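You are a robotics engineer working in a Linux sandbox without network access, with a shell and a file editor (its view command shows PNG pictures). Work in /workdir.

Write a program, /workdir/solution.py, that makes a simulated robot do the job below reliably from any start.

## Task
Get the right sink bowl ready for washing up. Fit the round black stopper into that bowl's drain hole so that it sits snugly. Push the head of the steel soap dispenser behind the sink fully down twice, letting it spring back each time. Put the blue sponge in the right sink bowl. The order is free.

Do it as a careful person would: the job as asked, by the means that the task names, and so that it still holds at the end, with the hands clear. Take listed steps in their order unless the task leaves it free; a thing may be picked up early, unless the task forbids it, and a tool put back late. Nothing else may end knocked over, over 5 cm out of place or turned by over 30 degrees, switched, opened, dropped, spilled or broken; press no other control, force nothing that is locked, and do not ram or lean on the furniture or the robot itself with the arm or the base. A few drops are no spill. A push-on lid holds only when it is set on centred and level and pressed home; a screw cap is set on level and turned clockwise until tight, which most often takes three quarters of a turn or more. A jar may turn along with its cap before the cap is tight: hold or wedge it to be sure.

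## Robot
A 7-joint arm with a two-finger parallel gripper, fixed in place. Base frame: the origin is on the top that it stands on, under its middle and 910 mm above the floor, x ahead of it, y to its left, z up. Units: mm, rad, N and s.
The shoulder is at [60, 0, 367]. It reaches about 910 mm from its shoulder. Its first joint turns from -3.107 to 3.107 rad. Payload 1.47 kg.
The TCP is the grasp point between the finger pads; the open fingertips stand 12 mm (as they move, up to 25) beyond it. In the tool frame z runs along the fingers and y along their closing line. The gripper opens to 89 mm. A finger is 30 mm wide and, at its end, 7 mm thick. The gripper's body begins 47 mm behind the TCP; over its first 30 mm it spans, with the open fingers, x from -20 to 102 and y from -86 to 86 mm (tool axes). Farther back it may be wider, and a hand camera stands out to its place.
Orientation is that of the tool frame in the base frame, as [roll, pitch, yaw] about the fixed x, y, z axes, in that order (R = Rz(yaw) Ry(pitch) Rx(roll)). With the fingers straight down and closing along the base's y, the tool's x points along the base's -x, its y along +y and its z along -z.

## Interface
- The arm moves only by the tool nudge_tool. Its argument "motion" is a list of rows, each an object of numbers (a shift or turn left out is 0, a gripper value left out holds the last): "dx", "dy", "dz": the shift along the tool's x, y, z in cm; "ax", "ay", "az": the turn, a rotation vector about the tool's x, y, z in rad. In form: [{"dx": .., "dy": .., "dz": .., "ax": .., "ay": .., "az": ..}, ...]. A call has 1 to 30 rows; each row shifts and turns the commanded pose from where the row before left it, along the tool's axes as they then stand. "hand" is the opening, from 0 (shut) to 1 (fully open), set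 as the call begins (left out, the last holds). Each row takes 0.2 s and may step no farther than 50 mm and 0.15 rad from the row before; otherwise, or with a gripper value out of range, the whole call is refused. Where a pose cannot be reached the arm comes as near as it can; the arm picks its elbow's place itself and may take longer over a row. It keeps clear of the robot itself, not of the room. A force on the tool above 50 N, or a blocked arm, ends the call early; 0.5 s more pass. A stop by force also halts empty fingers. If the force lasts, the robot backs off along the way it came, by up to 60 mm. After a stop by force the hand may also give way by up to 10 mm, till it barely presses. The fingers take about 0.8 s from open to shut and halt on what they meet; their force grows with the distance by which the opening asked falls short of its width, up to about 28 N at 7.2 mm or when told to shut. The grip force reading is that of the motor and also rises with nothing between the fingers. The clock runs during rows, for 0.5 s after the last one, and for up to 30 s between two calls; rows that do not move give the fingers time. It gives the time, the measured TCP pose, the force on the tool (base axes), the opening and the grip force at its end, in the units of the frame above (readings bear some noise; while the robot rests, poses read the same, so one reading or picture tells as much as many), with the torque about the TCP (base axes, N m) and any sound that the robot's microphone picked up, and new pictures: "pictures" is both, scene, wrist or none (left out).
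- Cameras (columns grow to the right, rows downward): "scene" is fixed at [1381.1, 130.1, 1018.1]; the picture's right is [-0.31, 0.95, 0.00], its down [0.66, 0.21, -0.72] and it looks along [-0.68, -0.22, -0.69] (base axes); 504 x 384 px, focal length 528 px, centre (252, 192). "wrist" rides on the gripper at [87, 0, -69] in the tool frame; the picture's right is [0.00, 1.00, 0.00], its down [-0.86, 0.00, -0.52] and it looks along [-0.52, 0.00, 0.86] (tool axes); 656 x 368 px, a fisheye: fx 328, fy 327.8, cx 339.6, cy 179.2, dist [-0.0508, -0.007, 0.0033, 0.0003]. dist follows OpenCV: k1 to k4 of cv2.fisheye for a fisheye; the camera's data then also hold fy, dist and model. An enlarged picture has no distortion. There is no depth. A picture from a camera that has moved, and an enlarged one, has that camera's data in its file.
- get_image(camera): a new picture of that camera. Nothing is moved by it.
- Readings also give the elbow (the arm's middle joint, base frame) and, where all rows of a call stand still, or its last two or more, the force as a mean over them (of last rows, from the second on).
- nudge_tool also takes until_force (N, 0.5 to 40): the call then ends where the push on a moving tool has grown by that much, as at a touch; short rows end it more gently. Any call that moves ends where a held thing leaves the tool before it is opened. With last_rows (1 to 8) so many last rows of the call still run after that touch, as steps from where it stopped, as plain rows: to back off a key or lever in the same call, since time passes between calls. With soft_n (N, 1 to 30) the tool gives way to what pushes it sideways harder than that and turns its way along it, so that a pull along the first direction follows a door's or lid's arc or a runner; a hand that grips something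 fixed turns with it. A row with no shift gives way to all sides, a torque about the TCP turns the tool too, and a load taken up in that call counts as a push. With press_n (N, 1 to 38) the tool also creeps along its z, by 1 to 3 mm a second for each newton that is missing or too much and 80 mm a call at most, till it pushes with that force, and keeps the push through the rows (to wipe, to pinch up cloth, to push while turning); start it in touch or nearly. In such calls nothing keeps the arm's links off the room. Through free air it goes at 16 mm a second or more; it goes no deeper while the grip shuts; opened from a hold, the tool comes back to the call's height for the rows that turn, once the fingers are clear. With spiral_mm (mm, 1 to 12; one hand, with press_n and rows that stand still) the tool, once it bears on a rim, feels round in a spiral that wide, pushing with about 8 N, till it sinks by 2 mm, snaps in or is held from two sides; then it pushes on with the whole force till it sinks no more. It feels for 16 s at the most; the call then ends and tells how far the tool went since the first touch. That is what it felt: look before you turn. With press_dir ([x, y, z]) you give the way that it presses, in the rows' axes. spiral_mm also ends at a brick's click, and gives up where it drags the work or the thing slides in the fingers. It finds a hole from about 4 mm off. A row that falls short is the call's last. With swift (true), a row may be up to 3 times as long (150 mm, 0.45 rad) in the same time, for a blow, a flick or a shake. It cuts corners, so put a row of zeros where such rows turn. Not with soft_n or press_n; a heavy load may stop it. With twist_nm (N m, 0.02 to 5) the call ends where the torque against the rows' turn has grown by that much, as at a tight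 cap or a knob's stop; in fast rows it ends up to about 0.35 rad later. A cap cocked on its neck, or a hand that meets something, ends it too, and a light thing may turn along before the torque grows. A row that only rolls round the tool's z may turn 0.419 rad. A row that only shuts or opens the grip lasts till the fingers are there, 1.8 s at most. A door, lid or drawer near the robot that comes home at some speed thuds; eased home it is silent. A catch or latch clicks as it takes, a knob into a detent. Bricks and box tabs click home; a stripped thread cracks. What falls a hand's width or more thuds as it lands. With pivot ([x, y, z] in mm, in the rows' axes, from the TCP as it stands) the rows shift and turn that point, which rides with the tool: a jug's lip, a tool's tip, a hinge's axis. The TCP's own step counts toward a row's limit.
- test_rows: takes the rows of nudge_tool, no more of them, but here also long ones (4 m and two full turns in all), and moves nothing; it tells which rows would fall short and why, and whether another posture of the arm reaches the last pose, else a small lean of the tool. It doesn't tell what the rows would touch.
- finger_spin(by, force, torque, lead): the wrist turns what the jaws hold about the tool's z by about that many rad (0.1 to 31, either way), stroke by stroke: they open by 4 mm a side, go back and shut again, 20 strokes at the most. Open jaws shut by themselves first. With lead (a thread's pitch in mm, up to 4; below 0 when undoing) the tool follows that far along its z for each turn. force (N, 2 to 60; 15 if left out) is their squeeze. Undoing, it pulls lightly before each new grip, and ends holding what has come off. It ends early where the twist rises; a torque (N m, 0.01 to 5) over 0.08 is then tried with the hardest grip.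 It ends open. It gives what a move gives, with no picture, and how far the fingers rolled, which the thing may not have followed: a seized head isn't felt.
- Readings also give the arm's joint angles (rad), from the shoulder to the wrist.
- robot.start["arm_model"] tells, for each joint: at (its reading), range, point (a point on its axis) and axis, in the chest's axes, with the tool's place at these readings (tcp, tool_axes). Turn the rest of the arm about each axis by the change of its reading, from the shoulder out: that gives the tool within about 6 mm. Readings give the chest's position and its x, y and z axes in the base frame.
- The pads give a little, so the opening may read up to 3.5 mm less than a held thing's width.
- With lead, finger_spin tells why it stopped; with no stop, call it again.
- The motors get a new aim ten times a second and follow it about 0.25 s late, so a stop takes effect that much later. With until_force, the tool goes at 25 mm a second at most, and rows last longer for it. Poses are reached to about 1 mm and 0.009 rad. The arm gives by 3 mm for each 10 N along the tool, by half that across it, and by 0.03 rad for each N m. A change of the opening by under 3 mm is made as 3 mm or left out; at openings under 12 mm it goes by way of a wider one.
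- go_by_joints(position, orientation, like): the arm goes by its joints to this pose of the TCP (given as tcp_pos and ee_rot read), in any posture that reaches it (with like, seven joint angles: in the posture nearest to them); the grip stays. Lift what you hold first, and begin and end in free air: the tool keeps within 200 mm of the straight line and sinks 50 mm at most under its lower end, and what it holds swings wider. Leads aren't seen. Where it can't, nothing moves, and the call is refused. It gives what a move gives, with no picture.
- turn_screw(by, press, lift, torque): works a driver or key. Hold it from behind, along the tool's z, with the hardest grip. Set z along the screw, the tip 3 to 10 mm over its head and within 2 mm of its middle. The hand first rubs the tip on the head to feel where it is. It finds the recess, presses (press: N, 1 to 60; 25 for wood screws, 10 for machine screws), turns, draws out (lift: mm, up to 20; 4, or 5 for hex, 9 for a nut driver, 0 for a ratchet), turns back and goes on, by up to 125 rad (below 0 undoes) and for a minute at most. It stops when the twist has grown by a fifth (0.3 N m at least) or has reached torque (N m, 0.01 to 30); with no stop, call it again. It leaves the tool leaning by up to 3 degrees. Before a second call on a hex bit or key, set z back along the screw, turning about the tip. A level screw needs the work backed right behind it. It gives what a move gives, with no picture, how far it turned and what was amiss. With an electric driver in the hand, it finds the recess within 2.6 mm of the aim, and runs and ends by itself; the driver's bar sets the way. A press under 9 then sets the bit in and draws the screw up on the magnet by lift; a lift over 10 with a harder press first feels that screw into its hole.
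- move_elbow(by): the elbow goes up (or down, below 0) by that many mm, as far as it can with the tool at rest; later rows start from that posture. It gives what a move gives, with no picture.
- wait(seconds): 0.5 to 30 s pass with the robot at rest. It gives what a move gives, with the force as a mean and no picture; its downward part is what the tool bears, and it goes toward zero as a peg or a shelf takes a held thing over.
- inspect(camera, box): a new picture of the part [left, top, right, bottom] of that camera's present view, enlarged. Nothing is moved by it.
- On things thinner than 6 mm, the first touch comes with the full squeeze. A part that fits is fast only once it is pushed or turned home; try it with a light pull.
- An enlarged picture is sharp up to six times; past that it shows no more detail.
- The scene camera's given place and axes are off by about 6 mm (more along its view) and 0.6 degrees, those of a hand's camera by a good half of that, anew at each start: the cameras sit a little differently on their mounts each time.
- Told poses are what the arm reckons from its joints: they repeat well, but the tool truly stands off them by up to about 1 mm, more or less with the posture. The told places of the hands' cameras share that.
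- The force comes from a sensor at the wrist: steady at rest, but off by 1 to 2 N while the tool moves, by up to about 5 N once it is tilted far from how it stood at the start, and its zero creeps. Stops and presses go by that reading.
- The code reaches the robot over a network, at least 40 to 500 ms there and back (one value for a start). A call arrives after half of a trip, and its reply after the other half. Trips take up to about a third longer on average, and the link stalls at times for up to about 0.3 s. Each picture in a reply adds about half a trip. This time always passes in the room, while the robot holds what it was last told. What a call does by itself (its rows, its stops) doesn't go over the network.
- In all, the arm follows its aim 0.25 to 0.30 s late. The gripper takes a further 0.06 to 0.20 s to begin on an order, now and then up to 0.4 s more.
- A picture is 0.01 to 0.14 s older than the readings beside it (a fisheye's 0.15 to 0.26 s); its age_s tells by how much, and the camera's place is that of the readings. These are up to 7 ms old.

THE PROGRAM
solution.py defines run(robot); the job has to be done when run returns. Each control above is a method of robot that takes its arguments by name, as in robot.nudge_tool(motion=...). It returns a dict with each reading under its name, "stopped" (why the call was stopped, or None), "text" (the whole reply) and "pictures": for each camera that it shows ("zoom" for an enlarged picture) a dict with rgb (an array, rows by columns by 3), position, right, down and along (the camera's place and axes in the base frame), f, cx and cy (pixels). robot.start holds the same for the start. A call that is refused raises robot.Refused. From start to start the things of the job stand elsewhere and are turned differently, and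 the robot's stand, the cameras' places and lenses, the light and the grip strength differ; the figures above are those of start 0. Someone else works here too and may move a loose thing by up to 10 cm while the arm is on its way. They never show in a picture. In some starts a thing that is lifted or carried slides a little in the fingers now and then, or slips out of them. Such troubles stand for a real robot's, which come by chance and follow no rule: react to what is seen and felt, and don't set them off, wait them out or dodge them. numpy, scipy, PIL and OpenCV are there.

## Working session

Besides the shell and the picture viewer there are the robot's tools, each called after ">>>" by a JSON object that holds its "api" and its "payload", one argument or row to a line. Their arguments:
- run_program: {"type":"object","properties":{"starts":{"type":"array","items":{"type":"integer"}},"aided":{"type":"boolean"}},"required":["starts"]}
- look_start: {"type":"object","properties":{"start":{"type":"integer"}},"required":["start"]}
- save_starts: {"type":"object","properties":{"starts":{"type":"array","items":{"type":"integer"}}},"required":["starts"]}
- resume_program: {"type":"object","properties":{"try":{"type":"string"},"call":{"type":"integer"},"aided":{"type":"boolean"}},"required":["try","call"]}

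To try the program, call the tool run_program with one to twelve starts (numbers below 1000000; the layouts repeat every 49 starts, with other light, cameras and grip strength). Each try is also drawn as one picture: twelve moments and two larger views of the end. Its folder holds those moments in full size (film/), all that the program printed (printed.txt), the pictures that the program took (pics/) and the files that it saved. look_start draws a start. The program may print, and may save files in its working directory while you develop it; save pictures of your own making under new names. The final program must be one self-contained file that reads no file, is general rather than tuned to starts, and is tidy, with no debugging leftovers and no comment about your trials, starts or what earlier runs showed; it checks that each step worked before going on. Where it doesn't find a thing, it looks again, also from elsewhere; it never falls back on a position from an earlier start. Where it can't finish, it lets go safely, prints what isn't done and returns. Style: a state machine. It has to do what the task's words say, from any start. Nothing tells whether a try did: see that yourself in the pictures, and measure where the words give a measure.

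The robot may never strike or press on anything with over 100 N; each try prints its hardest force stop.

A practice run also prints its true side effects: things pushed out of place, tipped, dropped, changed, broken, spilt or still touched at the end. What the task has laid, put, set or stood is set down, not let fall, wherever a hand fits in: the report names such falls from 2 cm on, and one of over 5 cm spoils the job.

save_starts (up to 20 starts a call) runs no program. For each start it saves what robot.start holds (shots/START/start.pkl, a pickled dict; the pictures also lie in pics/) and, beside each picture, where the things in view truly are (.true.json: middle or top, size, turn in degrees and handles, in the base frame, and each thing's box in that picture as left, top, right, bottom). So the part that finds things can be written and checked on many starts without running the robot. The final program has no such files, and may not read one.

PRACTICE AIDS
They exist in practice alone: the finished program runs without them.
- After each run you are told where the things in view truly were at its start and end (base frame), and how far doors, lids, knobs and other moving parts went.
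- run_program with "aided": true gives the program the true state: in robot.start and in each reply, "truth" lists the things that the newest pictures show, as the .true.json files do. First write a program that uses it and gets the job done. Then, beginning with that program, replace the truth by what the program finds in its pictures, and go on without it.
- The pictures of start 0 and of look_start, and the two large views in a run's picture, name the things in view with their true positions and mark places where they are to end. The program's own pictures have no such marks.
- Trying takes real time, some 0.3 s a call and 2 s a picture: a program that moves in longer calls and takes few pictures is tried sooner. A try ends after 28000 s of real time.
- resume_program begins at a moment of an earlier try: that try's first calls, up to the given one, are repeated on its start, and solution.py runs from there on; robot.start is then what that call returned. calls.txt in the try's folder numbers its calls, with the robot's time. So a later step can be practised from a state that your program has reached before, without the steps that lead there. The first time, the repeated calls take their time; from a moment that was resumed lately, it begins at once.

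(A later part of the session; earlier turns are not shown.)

```bash
cd /workdir && ls && cat build.sh && cat src/10_head.py src/20_room.py
```

```text
__pycache__
build.sh
dev
pics
runs
shots
solution.py
src
start0
tab.py
#!/bin/bash
cd /workdir; cat src/*.py > solution.py
for f in "$@"; do cat dev/$f.py >> solution.py; done
python3 -m py_compile solution.py
"""Ready the right sink bowl: seat the stopper, pump the soap twice, lay the sponge in.

Units are mm, rad and N, in the robot's base frame; the counter top is z = 0.
"""
from collections import Counter, namedtuple
from itertools import product

import cv2
import numpy as np
from scipy.ndimage import gaussian_filter, gaussian_filter1d, map_coordinates, maximum_filter
from scipy.optimize import least_squares
from scipy.spatial.transform import Rotation

UP = np.array([0.0, 0.0, 1.0])

# The arm and its hand.
SHOULDER = np.array([60.0, 0.0, 367.0])
WRIST_BACK, WRIST_SIDE = 246.6, 76.0    # the wrist centre: behind the TCP, off the tool's axis
MAX_SPAN = 638.0                        # shoulder to wrist centre, a little short of stretched
MAX_TURN = 2.5                          # the hand's heading, either side of "camera outward"
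FULL_GAP = 88.8
FINGER_WIDTH = 30.0
CAMERA = np.array([87.0, 0.0, -69.0])   # in the tool frame
CAMERA_SLANT = 0.545                    # between the camera's axis and the fingers

# The shapes of the things. A ring is (radius, height over the thing's reference circle).
BOWL_FLOOR, FLANGE_TOP = -224.0, -223.3
FLANGE_RADIUS = 58.0
DRAIN_RINGS = [(43.0, 0.0)]
STOPPER_RINGS = [(44.5, 0.0), (22.0, -6.0)]     # its rim, and the cup that the fin crosses
STOPPER_HEIGHT = 17.0
FIN_DEPTH, CUP_DEPTH = 2.5, 12.7        # under the rim: the fin's top, fingertips beside the fin
SEATED_RIM = 2.8                        # the seated stopper's rim over the drain's flange
FIN_GAP = 10.7                          # the opening that straddles the fin inside the cup
PUMP_HEIGHT, PUMP_RADIUS, PUMP_STROKE = 94.0, 11.5, 14.0
SPONGE = np.array([106.0, 64.0, 20.0])
SPONGE_SQUEEZE, SPONGE_RELEASE = 52.0, 82.0     # openings that hold it and let it go


# ---------------------------------------------------------------- geometry

def turn(vector):
    return Rotation.from_rotvec(vector).as_matrix()


def unit(vector):
    return vector / np.linalg.norm(vector, axis=-1, keepdims=True)


def heading(angle):
    return np.stack([np.cos(angle), np.sin(angle), 0.0 * angle], -1)


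def wrap(angle):
    return (angle + np.pi) % (2 * np.pi) - np.pi


def bearing(point):
    """The direction in which a point lies from the shoulder."""
    return np.arctan2(point[1] - SHOULDER[1], point[0] - SHOULDER[0])


def at_height(point, z):
    return np.array([point[0], point[1], z], float)


def level_distance(a, b):
    return float(np.hypot(a[0] - b[0], a[1] - b[1]))


def tipping(normal):
    """The rotation vector that tips the vertical onto a unit vector."""
    axis = np.cross(UP, normal)
    size = np.linalg.norm(axis)
    return axis * np.arctan2(size, normal[2]) / max(size, 1e-9)


def outward(direction, angle):
    """The lean that swings hanging fingers by an angle towards a compass direction."""
    return np.cross(heading(direction), UP) * angle


def tip_length(gap):
    """How far the fingertips stand beyond the TCP at an opening."""
    return float(np.interp(gap, [0, 10, 40, 62, 75, 89], [24.7, 25.2, 23.7, 21.0, 17.5, 12.3]))


class Pose:
    """A tool pose: fingers down with the camera towards `yaw`, then tipped by `lean`."""

    def __init__(self, position, yaw, lean=(0.0, 0.0, 0.0)):
        self.p = np.array(position, float)
        self.yaw = bearing(self.p) + wrap(yaw - bearing(self.p))
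        self.lean = np.array(lean, float)
        upright = np.stack([heading(yaw), heading(yaw - np.pi / 2), -UP], 1)
        self.R = turn(self.lean) @ upright
        self.axis = self.R[:, 2]

    @classmethod
    def from_matrix(cls, position, matrix):
        lean = tipping(-matrix[:, 2])
        side = turn(-lean) @ matrix[:, 0]
        return cls(position, np.arctan2(side[1], side[0]), lean)

    def at(self, position):
        return Pose(position, self.yaw, self.lean)

    def moved(self, shift):
        return self.at(self.p + shift)

    def backed(self, distance):
        return self.moved(-distance * self.axis)

    def towards(self, other, share):
        return Pose(self.p + share * (other.p - self.p), self.yaw + share * (other.yaw - self.yaw),
                    self.lean + share * (other.lean - self.lean))

    def path(self, other, step, swing):
        """Evenly spaced poses from here to another pose, the last one included."""
        angle = np.hypot(other.yaw - self.yaw, 1.3 * np.linalg.norm(other.lean - self.lean))
        count = int(np.ceil(max(np.linalg.norm(other.p - self.p) / step, angle / swing, 1e-6)))
        return [self.towards(other, (i + 1) / count) for i in range(count)]

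    def wrist(self):
        """The wrist centre, which the arm keeps on the shoulder's side of the tool."""
        back = self.p - WRIST_BACK * self.axis
        inward = SHOULDER - back
        return back + WRIST_SIDE * unit(inward - (inward @ self.axis) * self.axis)

    def in_reach(self):
        return (np.linalg.norm(self.wrist() - SHOULDER) <= MAX_SPAN
                and abs(self.yaw - bearing(self.p)) <= MAX_TURN)


def viewpoint(target, distance, yaw, lean=(0.0, 0.0, 0.0), rise=0.2):
    """The pose from which the hand camera sees a point `rise` above its picture's middle."""
    pose = Pose(target, yaw, lean)
    slant = CAMERA_SLANT - rise
    return pose.moved(-pose.R @ (CAMERA + distance * np.array([-np.sin(slant), 0, np.cos(slant)])))


# ---------------------------------------------------------------- the room

def beads(start, end, radius):
    """Spheres (x, y, z, radius) strung along a line."""
    count = int(np.linalg.norm(np.subtract(end, start)) / max(0.7 * radius, 8.0)) + 2
    return np.c_[np.linspace(start, end, count), np.full(count, float(radius))]


def hand_spheres(gap):
    """The hand and the last link as spheres in the tool frame, less the very fingertips."""
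    parts = [beads((0, 0, -120), (0, 0, -260), 42), beads(CAMERA, CAMERA, 20),
             beads(CAMERA, (40, 0, -118), 10), beads((-42, 0, -92), (-42, 0, -108), 19)]
    for side in (-1, 1):
        finger, knuckle = side * (gap / 2 + 7), (0, side * (46 + 0.37 * gap), -68)
        root = (0, finger, tip_length(gap) - 45)
        parts += [beads((0, 26 * side, -70), (0, 22 * side, -140), 28),
                  beads(root, knuckle, 8), beads(knuckle, (0, 45 * side, -85), 8)]
        parts += [beads((x, finger, root[2]), (x, finger, root[2] + 28), 7) for x in (-8, 8)]
    return np.vstack(parts)


class Room:
    """The kitchen's fittings, laid out from the drain that the camera has found."""

    # Boxes (x0, x1, y0, y1, z0, z1), with x and y counted from the drain.
    FITTINGS = [(-900, 900, -500, -380, 0, 900),     # wall
                (-228, 900, -400, -281, 0, 98),      # ledge
                (176, 228, -258, -153, 0, 77),       # tap: knob
                (176, 228, -258, -200, 0, 105),      # tap: body
                (195, 209, -172, -157, 0, 172),      # tap: lever
                (186, 218, -246, -212, 0, 425),      # tap: riser
                (184, 220, -246, 12, 330, 425),      # tap: arch
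                (184, 220, -28, 12, 220, 425),       # tap: spout
                (-196, -63, -274, -150, 0, 22),      # soap dish
                (-370, -322, -204, -154, 0, 22),     # disposer button
                (-900, -400, -400, 90, 0, 260)]      # dishes
    BACK_STRIP = (-120, 150, -281, -170, 0, 100)     # kept clear until the pump is found
    STAND = (-300, 205, -150, 250, 0, 112)           # the robot's own plate, in the base frame
    FRONT_EDGE, FRONT_STRIP = 322.0, 265.0

    def __init__(self, drain):
        self.drain = np.array(drain, float)
        self.origin = at_height(drain, 0.0)
        self.pump = None

    def spot(self, x, y, z):
        return self.origin + (x, y, z)

    def boxes(self):
        boxes = [np.add(box, np.repeat(self.origin, 2)) for box in self.FITTINGS] + [self.STAND]
        if self.pump is None:
            boxes.append(np.add(self.BACK_STRIP, np.repeat(self.origin, 2)))
        else:
            foot = np.repeat(at_height(self.pump, 0.0), 2)
            boxes += [foot + (-23, 23, -23, 23, 0, 25), foot + (-13, 13, -13, 13, 0, self.pump[2]),
                      foot + (0, 80, -6, 30, 70, self.pump[2])]
        return np.array(boxes, float)

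    def inside_bowl(self, points):
        """The level distance from points to the right bowl's wall; negative outside it."""
        local = np.asarray(points) - self.origin
        z = local[..., 2]
        half_x = np.interp(z, [-224, -214, -190, -25], [120, 136, 150, 175])
        corner = np.interp(z, [-224, -25], [55, 98])
        x = np.abs(local[..., 0] - 4) - half_x + corner
        y = np.abs(local[..., 1] - 29) - (half_x + 7) + corner
        beyond = np.hypot(np.maximum(x, 0), np.maximum(y, 0)) + np.minimum(np.maximum(x, y), 0)
        return corner - beyond

    def distance(self, points):
        """The distance from points to the nearest fitting."""
        wall, z = self.inside_bowl(points), points[:, 2]
        free = np.where(z > 0, np.hypot(np.maximum(wall, 0), z),
                        np.minimum(np.maximum(wall, z), z - BOWL_FLOOR))
        boxes = self.boxes()
        out = np.maximum(boxes[:, 0::2] - points[:, None], points[:, None] - boxes[:, 1::2])
        to_box = np.linalg.norm(np.maximum(out, 0), axis=2) + np.minimum(out.max(2), 0)
        return np.minimum(free, to_box.min(1))

    def clearance(self, pose, hand):
        """The least room that the hand, the wrist and the forearm have in a pose."""
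        wrist = pose.wrist()
        forearm = wrist + 130 * unit(SHOULDER + 120 * UP - wrist)
        spheres = np.vstack([np.c_[hand[:, :3] @ pose.R.T + pose.p, hand[:, 3]],
                             beads(pose.p - WRIST_BACK * pose.axis, wrist, 48),
                             beads(wrist, forearm, 48)])
        return float((self.distance(spheres[:, :3]) - spheres[:, 3]).min())

    def first_free(self, poses, gap, margin):
        """The first pose that is in reach and has the margin of room, or None."""
        hand = hand_spheres(gap)
        return next((pose for pose in poses
                     if pose.in_reach() and self.clearance(pose, hand) >= margin), None)

    def route(self, start, goal, gap):
        """Waypoints to a goal: straight if that is free, else by way of the air over the bowl."""
        hand = hand_spheres(gap)
        hub = Pose(self.spot(-40, 60, 150), (start.yaw + goal.yaw) / 2)
        leave = [[], [start.backed(70)], [start.at(at_height(start.p, max(start.p[2], 150)))],
                 [start.backed(40), start.at(hub.p)]]
        arrive = [[], [goal.backed(70)], [goal.at(at_height(goal.p, max(goal.p[2], 150)))],
                  [goal.at(hub.p), goal.backed(40)]]
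        routes = sorted((a + via + b + [goal] for a, via, b in product(leave, ([], [hub]), arrive)),
                        key=len)
        wanted = min(20.0, self.clearance(start, hand) - 1, self.clearance(goal, hand) - 1)
        best, best_room = None, -np.inf
        for route in routes:
            poses = [pose for a, b in zip([start] + route, route) for pose in a.path(b, 25, 0.2)]
            room = min(self.clearance(pose, hand) for pose in poses)
            room -= 10 * sum(not pose.in_reach() for pose in poses)
            if room >= wanted:
                return route
            if room > best_room:
                best, best_room = route, room
        return best
```

```bash
cd /workdir && cat src/30_vision.py
```

```text
# ---------------------------------------------------------------- vision

Disc = namedtuple("Disc", "centre normal support")
Stopper = namedtuple("Stopper", "centre normal fin")
Sponge = namedtuple("Sponge", "centre angle")


class View:
    """A picture with its camera, corrected by the camera's shift and turn on its mount."""

    def __init__(self, picture, mount=np.zeros(6)):
        left, _, right = np.linalg.svd(np.array([picture[k] for k in ("right", "down", "along")]))
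        axes = left @ right
        self.origin = np.array(picture["position"], float) + axes.T @ mount[:3]
        self.axes = turn(mount[3:]).T @ axes
        self.focal = np.array([picture["f"], picture.get("fy", picture["f"])], float)
        self.middle = np.array([picture["cx"], picture["cy"]], float)
        self.fisheye = picture["dist"] if picture.get("model") == "fisheye" else None
        self.rgb = np.asarray(picture["rgb"], np.float32)
        self.size = np.array(self.rgb.shape[1::-1])
        self.grey = gaussian_filter(self.rgb.mean(2), 0.8)
        self.shade = np.log(self.grey + 12)

    def bulge(self, angle):
        return 1 + sum(k * angle ** (2 * i + 2) for i, k in enumerate(self.fisheye))

    def pixels(self, points):
        local = (np.asarray(points, float) - self.origin) @ self.axes.T
        if self.fisheye is None:
            scale = 1 / np.maximum(local[..., 2], 1e-3)
        else:
            radius = np.maximum(np.hypot(local[..., 0], local[..., 1]), 1e-9)
            angle = np.minimum(np.arctan2(radius, local[..., 2]), 1.4)
            scale = angle * self.bulge(angle) / radius
        return self.middle + self.focal * local[..., :2] * scale[..., None]

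    def sample(self, image, points):
        """The image's values where the points appear; NaN outside the picture."""
        uv = self.pixels(points) - 0.5
        return map_coordinates(image, [uv[..., 1], uv[..., 0]], order=1, cval=np.nan)

    def box(self, point, radius):
        """The part of the picture that shows a ball, or None if its middle is not in view."""
        uv = self.pixels(point)
        if (uv < 0).any() or (uv > self.size).any():
            return None
        half = max(radius * self.focal[0] / np.linalg.norm(point - self.origin), 12)
        return [int(v) for v in np.r_[np.maximum(uv - half, 0), np.minimum(uv + half, self.size)]]


def grid(centre, half_x, half_y, step, normal=UP):
    """Points of a plane, as rows along y and columns along x."""
    x, y = np.meshgrid(np.arange(-half_x, half_x + 1e-6, step), np.arange(-half_y, half_y + 1e-6, step))
    return centre + np.stack([x, y, 0 * x], -1) @ turn(tipping(normal)).T


def ring_scores(plan, radius, signed=True, faint=0.03):
    """How well the edges of a plan view fit a circle about each pixel (radius in pixels).

    Signed circles are darker inside than outside.
    """
    dy, dx = np.gradient(gaussian_filter(plan, 0.8))
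    slope = np.nan_to_num(dx + 1j * dy)
    slope /= np.hypot(np.abs(slope), faint)
    span = np.arange(-int(radius) - 3, int(radius) + 4)
    offset = span[None] + 1j * span[:, None]
    weight = np.exp(-(np.abs(offset) - radius) ** 2 / 1.3)
    power = 1 if signed else 2
    field = slope ** power
    kernel = weight / weight.sum() * np.exp(1j * power * np.angle(offset))
    return sum(cv2.filter2D(np.float32(part(field)), -1, np.float32(part(kernel)),
                            borderType=cv2.BORDER_CONSTANT) for part in (np.real, np.imag))


def peaks(scores, points, least, count=3):
    """The best local maxima of a score map, as (score, point)."""
    tops = np.argwhere((scores == maximum_filter(scores, 15)) & (scores >= least))
    found = [(float(scores[row, column]), points[row, column]) for row, column in tops]
    return sorted(found, key=lambda peak: -peak[0])[:count]


def disc_scores(view, points, step, rings, normal=UP, faint=0.03):
    """How well each of a thing's rings fits, for the thing standing at each point of a grid."""
    return [ring_scores(view.sample(view.shade, points + height * normal), radius / step, faint=faint)
            for radius, height in rings]


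def fit_disc(view, image, centre, normal, rings, slack):
    """Fit a thing's rings to the edges near them; `slack` is the tilt that is to be expected."""
    angles = np.arange(96) * 2 * np.pi / 96
    state = np.r_[centre, tipping(normal)[:2]]
    tilt = state[3:].copy()

    def frame(values):
        return turn(np.r_[values[3:], 0.0])

    def misfits(values, rays):
        axis, misses = frame(values)[:, 2], []
        for (radius, height), ray in zip(rings, rays):
            middle = values[:3] + height * axis
            hits = view.origin + ray * ((middle - view.origin) @ axis / (ray @ axis))[:, None]
            misses.append(np.linalg.norm(hits - middle, axis=1) - radius)
        return misses

    for width in (3.0, 2.0, 1.2, 0.8):
        rays = []
        for radius, height in rings:
            radii = radius + np.arange(-width - 0.5, width + 0.55, 0.1)
            spokes = heading(angles)[:, None] * radii[:, None] + height * UP
            spokes = state[:3] + spokes @ frame(state).T
            rise = gaussian_filter1d(view.sample(image, spokes), 2.0, axis=1, order=1)
            best = np.nan_to_num(rise).argmax(1)
            seen = np.isfinite(rise).all(1) & (best > 2) & (best < len(radii) - 3)
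            rays.append(spokes[np.arange(len(angles)), best][seen] - view.origin)
        if sum(len(ray) for ray in rays) < 20:
            return Disc(state[:3], frame(state)[:, 2], [0.0] * len(rings))
        state = least_squares(
            lambda values: np.r_[np.concatenate(misfits(values, rays)) / (0.25 * width),
                                 (values[3:] - tilt) / slack],
            state, loss="cauchy", x_scale=[1, 1, 1, 0.02, 0.02]).x
    support = [float((np.abs(miss) < 0.35).sum()) / len(angles) for miss in misfits(state, rays)]
    return Disc(state[:3], frame(state)[:, 2], support)


def spot_drains(view):
    """Candidates for the drain: a black hole in a bright flange, down at a bowl's floor."""
    points = grid(np.array([600.0, -150.0, FLANGE_TOP]), 450, 400, 2.0)
    plan = view.sample(view.shade, points)
    hole, flange = ring_scores(plan, DRAIN_RINGS[0][0] / 2.0), -ring_scores(plan, 56.0 / 2.0)
    return [point for _, point in peaks(0.6 * hole + 0.4 * flange, points, 0.55)]


def measure_drain(view, guess):
    points = grid(guess, 90, 90, 1.0)
    found = peaks(disc_scores(view, points, 1.0, DRAIN_RINGS, faint=0.1)[0], points, 0.3, 1)
    if not found:
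        return None
    disc = fit_disc(view, view.grey, found[0][1], UP, DRAIN_RINGS, 0.01)
    return disc if disc.support[0] > 0.6 else None


def calibrate(sightings):
    """The drain's place and the camera's mounting error, from (view, disc) of the drain."""
    def misfits(values):
        drain, shift, twist = values[:3], values[3:6], turn(values[6:] / 1000)
        misses = [[(drain[2] - FLANGE_TOP) / 0.7], shift / (3, 3, 5), values[6:] / 5]
        for view, disc in sightings:
            local = view.axes @ (disc.centre - view.origin)
            seen = view.origin + view.axes.T @ (shift + twist @ local)
            normal = view.axes.T @ twist @ view.axes @ disc.normal
            misses += [(seen - drain) / 0.45, normal[:2] / 0.002]
        return np.concatenate(misses)

    start = np.r_[sightings[0][1].centre, np.zeros(6)]
    values = least_squares(misfits, start, loss="soft_l1").x
    return values[:3], np.r_[values[3:6], values[6:] / 1000]


def spot_stoppers(view, room):
    """Places where the stopper may lie, on the counter or in the right bowl; the drain comes last."""
    counter = grid(room.spot(0, 50, STOPPER_HEIGHT), 460, 320, 2.0)
    floor = grid(room.spot(4, 29, BOWL_FLOOR + STOPPER_HEIGHT), 190, 190, 2.0)
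    found = []
    for points, allowed in ((counter, room.inside_bowl(counter) < 10), (floor, room.inside_bowl(floor) > 20)):
        rim, cup = disc_scores(view, points, 2.0, STOPPER_RINGS)
        found += peaks((0.55 * rim + 0.45 * cup) * allowed, points, 0.35)
    return [point for _, point in
            sorted(found, key=lambda peak: (level_distance(peak[1], room.drain) < 15, -peak[0]))]


def fin_direction(view, disc):
    """The direction of the straight fin across the stopper's cup, and how clearly it shows."""
    frame = turn(tipping(disc.normal))
    angles = np.radians(np.arange(180.0))
    along, across = np.r_[-20:20.1:0.5], np.r_[-3:3.01:0.2]
    local = (heading(angles)[:, None, None] * along[:, None, None]
             + heading(angles + np.pi / 2)[:, None, None] * across[:, None])
    strips = view.sample(view.shade, disc.centre + (local - FIN_DEPTH * UP) @ frame.T)
    slope = np.nan_to_num(gaussian_filter1d(strips, 1.2, axis=2, order=1))
    slope /= np.hypot(slope, 0.015)
    scores = gaussian_filter1d((slope.mean(1) ** 2).mean(1), 1.5, mode="wrap")
    best = int(scores.argmax())
    rival = np.roll(scores, -best)[15:-15].max()
    return frame @ heading(angles[best]), float(scores[best] / max(rival, 1e-6))


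def measure_rim(view, guess, normal, reach, slack):
    """The stopper's two rings, sought within `reach` of a guess."""
    points = grid(guess, 50 + reach, 50 + reach, 1.0, normal)
    rim, cup = disc_scores(view, points, 1.0, STOPPER_RINGS, normal)
    near = np.linalg.norm(points - guess, axis=2) <= reach
    discs = [fit_disc(view, view.shade, point, normal, STOPPER_RINGS, slack)
             for _, point in peaks((rim + cup) * near, points, 0.2, 2)]
    return max(discs, key=lambda disc: sum(disc.support), default=None)


def measure_stopper(view, guess, normal=UP):
    disc = measure_rim(view, guess, normal, 25, 0.05)
    if disc is None or min(disc.support) < 0.4:
        return None
    fin, clarity = fin_direction(view, disc)
    return Stopper(disc.centre, disc.normal, fin) if clarity > 1.8 else None


def measure_pump(views, middle, half):
    """The top of the pump's head: a small circle at the same place and height in every view."""
    found = []
    for rise in np.arange(-6.0, 6.1, 2.0) if len(views) > 1 else [0.0]:
        points = grid(middle + rise * UP, half[0], half[1], 0.5)
        scores = [ring_scores(view.sample(view.shade, points), PUMP_RADIUS / 0.5, False, 0.02)
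                  for view in views]
        found += peaks((np.mean(scores, 0) + np.min(scores, 0)) / 2, points, 0.3, 1)
    return max(found, key=lambda peak: peak[0])[1] if found else None


def blueness(view):
    """How blue each pixel is, from about 0 for grey things to about 0.5 for the sponge."""
    red, _, blue = np.moveaxis(cv2.GaussianBlur(view.rgb, (0, 0), 1.0), 2, 0)
    return (blue - red) / (blue + red + 20)


def sponge_outlines(view, centre, half, step):
    """Blue patches about a point that could be the flat-lying sponge, as (misfit, Sponge)."""
    points, blue = grid(centre, half[0], half[1], step), blueness(view)
    faces = [view.sample(blue, points + side * 0.45 * SPONGE[2] * UP) > 0.16 for side in (-1, 1)]
    mask = cv2.morphologyEx(np.uint8(faces[0] & faces[1]), cv2.MORPH_OPEN,
                            cv2.getStructuringElement(cv2.MORPH_ELLIPSE, (int(10 / step) | 1,) * 2))
    found = []
    for contour in cv2.findContours(mask, cv2.RETR_EXTERNAL, cv2.CHAIN_APPROX_NONE)[0]:
        (x, y), sides, degrees = cv2.minAreaRect(contour)
        if cv2.contourArea(contour) * step ** 2 > 0.25 * SPONGE[0] * SPONGE[1]:
            angle = np.radians(degrees if sides[0] > sides[1] else degrees + 90)
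            misfit = np.abs(np.sort(sides)[::-1] * step - SPONGE[:2]).max()
            found.append((float(misfit), Sponge(points[0, 0] + step * np.array([x, y, 0]), angle)))
    return sorted(found, key=lambda outline: outline[0])


def spot_sponges(view, room):
    """Candidates for the sponge, on the counter and on the right bowl's floor."""
    counter = sponge_outlines(view, room.spot(0, 0, SPONGE[2] / 2), (400, 330), 2.0)
    floor = sponge_outlines(view, room.spot(4, 29, BOWL_FLOOR + SPONGE[2] / 2), (190, 190), 2.0)
    found = ([outline for outline in counter if room.inside_bowl(outline[1].centre) < 10]
             + [outline for outline in floor if room.inside_bowl(outline[1].centre) > 0])
    return sorted(found, key=lambda outline: outline[0])
```

```bash
cd /workdir && cat src/40_arm.py src/50_plan.py
```

```text
# ---------------------------------------------------------------- the arm

class Setback(Exception):
    """A step did not work; the state machine decides how to go on."""


class Arm:
    """Moves the tool to poses in the base frame, and takes pictures."""

    def __init__(self, robot):
        self.robot = robot
        self.mount = np.zeros(6)
        self.read(robot.start)
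        self.aim = self.pose        # the commanded pose, from which the next rows start

    def read(self, reply):
        matrix = Rotation.from_euler("xyz", reply["ee_rot"]).as_matrix()
        self.pose = Pose.from_matrix(reply["tcp_pos"], matrix)
        self.force = np.array(reply.get("mean force", reply["contact_force"]), float)
        self.gap = reply["finger_gap"]
        self.stop = reply["stopped"]

    def send(self, poses, **options):
        """Run one row per pose. Returns whether all of them ran."""
        rows, last = [], self.aim
        for pose in poses:
            shift = last.R.T @ (pose.p - last.p) / 10
            twist = Rotation.from_matrix(last.R.T @ pose.R).as_rotvec()
            rows.append(dict(zip(("dx", "dy", "dz", "ax", "ay", "az"), map(float, (*shift, *twist)))))
            last = pose
        self.read(self.robot.nudge_tool(motion=rows, **options))
        self.aim = self.pose if self.stop else last
        return not self.stop

    def follow(self, poses, **options):
        return all(self.send(poses[i:i + 30], **options) for i in range(0, len(poses), 30))

    def move(self, *goals, step=40.0, swing=0.13, **options):
        """Go through poses in free air and come to rest."""
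        poses = [pose for a, b in zip((self.aim,) + goals, goals) for pose in a.path(b, step, swing)]
        if not self.follow(poses + [goals[-1]], **options):
            raise Setback(f"a move was cut short ({self.stop})")
        miss = np.linalg.norm(self.pose.p - self.aim.p)
        self.aim = self.pose if miss > 4 else self.aim.towards(self.pose, 0.4)
        if miss > 10:
            raise Setback("a move fell short")

    def settle(self, goal):
        """Repeat a move until the tool stands within a millimetre of its goal."""
        for _ in range(4):
            self.move(goal, step=20.0)
            if np.linalg.norm(self.pose.p - goal.p) < 1.0:
                return

    def touch(self, goal, force, step=2.0):
        """Go towards a pose until the tool meets something. Returns whether it did."""
        return not self.follow(self.aim.path(goal, step, 0.03), until_force=force)

    def set_gap(self, gap):
        self.send([self.aim] * 3, hand=float(np.clip(gap / FULL_GAP, 0, 1)))

    def rest(self, seconds=0.5):
        """Stand still, and return the mean force on the tool."""
        self.read(self.robot.wait(seconds=seconds))
        return self.force

    def take_posture(self, pose):
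        """Go to a pose with the elbow up and the wrist joints near their middles."""
        facing = bearing(pose.p)
        self.read(self.robot.go_by_joints(
            position=pose.p.tolist(), orientation=Rotation.from_matrix(pose.R).as_euler("xyz").tolist(),
            like=[float(facing), 0.0, 0.0, 1.9, 0.0, 1.3, float(facing - pose.yaw)]))
        self.aim = self.pose

    def view(self, camera="wrist"):
        picture = self.robot.get_image(camera=camera)["pictures"][camera]
        return View(picture, self.mount) if camera == "wrist" else View(picture)

    def zoom(self, point, radius, overview=None):
        """An enlarged hand-camera picture of what lies within a radius of a point."""
        overview = overview or self.view()
        box = overview.box(point, radius)
        if box is None:
            return overview
        return View(self.robot.inspect(camera="wrist", box=box)["pictures"]["zoom"], self.mount)


# ---------------------------------------------------------------- planning

def fin_pose(stopper, lean_over):
    """Fingertips either side of the fin at the cup's bottom, the hand tipped along the fin."""
    fin = turn(-tipping(stopper.normal)) @ stopper.fin
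    yaw, facing = np.arctan2(fin[1], fin[0]), bearing(stopper.centre)
    poses = []
    for side in sorted((yaw, yaw + np.pi), key=lambda angle: abs(wrap(angle - facing))):
        matrix = turn(tipping(stopper.normal)) @ Pose(stopper.centre, side, outward(side, lean_over)).R
        poses.append(Pose.from_matrix(stopper.centre, matrix))
    return [in_cup(stopper, pose) for pose in poses]


def in_cup(stopper, pose):
    """A pose of the same orientation with the straddling fingertips down in the stopper's cup."""
    slant = np.linalg.norm(np.cross(pose.axis, stopper.normal))
    tips = stopper.centre - (CUP_DEPTH - 12 * slant) * stopper.normal
    return pose.at(tips - tip_length(FIN_GAP) * pose.axis)


def seating_lean(room):
    """The least outward lean with which the hand reaches down to the drain."""
    facing = bearing(room.drain)
    for angle in np.arange(0.0, 0.5, 0.02):
        if Pose(room.drain + 8 * UP, facing, outward(facing, angle)).in_reach():
            return float(angle)
    return 0.5


def sponge_pose(centre, yaw, offset, pitch, skew=0.0, roll=0.0):
    """Fingers across the sponge's width, `offset` from its middle along the camera's heading.

    The hand is tipped along the sponge by `pitch` and across it by `roll`, and is turned
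    off its length by `skew`.
    """
    pose = Pose(centre + offset * heading(yaw), yaw + skew,
                outward(yaw + skew, pitch) + outward(yaw + skew + np.pi / 2, roll))
    corners = [(x, y, tip_length(SPONGE_SQUEEZE))
               for x in (-FINGER_WIDTH / 2, FINGER_WIDTH / 2) for y in (-35, 35)]
    lowest = (corners @ pose.R[2]).min() + SPONGE[2] / 2
    return pose.backed((2.0 - lowest) / -pose.axis[2])


def plan_sponge_grip(sponge, room):
    """The plainest grip that has room and is in reach, as (pose, offset, pitch), or None."""
    def cost(choice):
        _, offset, pitch, skew, roll = choice
        return abs(offset) / 150 + abs(pitch) + 0.3 * max(-pitch, 0) + 1.2 * abs(skew) + 3 * abs(roll)

    hand = hand_spheres(FULL_GAP)
    choices = sorted(product((sponge.angle, sponge.angle + np.pi), (0, -18, 18, -34, 34),
                             np.arange(-0.3, 0.91, 0.15), np.arange(-0.36, 0.37, 0.09),
                             (0, -0.08, 0.08, -0.16, 0.16)), key=cost)
    for margin in (10.0, 4.0):
        for yaw, offset, pitch, skew, roll in choices:
            pose = sponge_pose(sponge.centre, yaw, offset, pitch, skew, roll)
            if pose.in_reach() and all(room.clearance(pose.backed(back), hand) >= margin
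                                       for back in (0, 25, 50)):
                return pose, offset, pitch
    return None


def plan_sponge_rest(room, offset, pitch, yaw_now):
    """Where to lay the held sponge flat on the bowl's floor beside the drain, or None.

    Where the bowl has no room for the grip's pitch, the sponge swivels flat between the pads.
    """
    footprint = np.array(list(product(np.linspace(-0.5, 0.5, 7), (-0.5, 0, 0.5), [0]))) * SPONGE
    spots = []
    for x, y, yaw in product(range(-90, 101, 12), range(-10, 131, 12), np.arange(-12, 12) * np.pi / 12):
        centre = room.spot(x, y, BOWL_FLOOR + SPONGE[2] / 2)
        outline = centre + footprint @ turn(yaw * UP).T
        free = min(room.inside_bowl(outline - 7 * UP).min(),
                   np.linalg.norm(outline[:, :2] - room.drain[:2], axis=1).min() - 48)
        if free >= 6:
            spots.append((abs(yaw - yaw_now) - min(free, 16) / 4, centre, yaw))
    spots.sort(key=lambda spot: spot[0])
    hand = hand_spheres(SPONGE_RELEASE)
    for swivel in (0.0, 0.1, 0.2, 0.3, 0.45, 0.6, 0.75, 0.9):
        for _, centre, yaw in spots:
            pose = sponge_pose(centre, yaw, offset, pitch - np.copysign(swivel, pitch))
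            if pose.in_reach() and all(room.clearance(pose.moved(rise * UP), hand) >= 10
                                       for rise in (0, 40, 120, 240)):
                return pose
    return None
```

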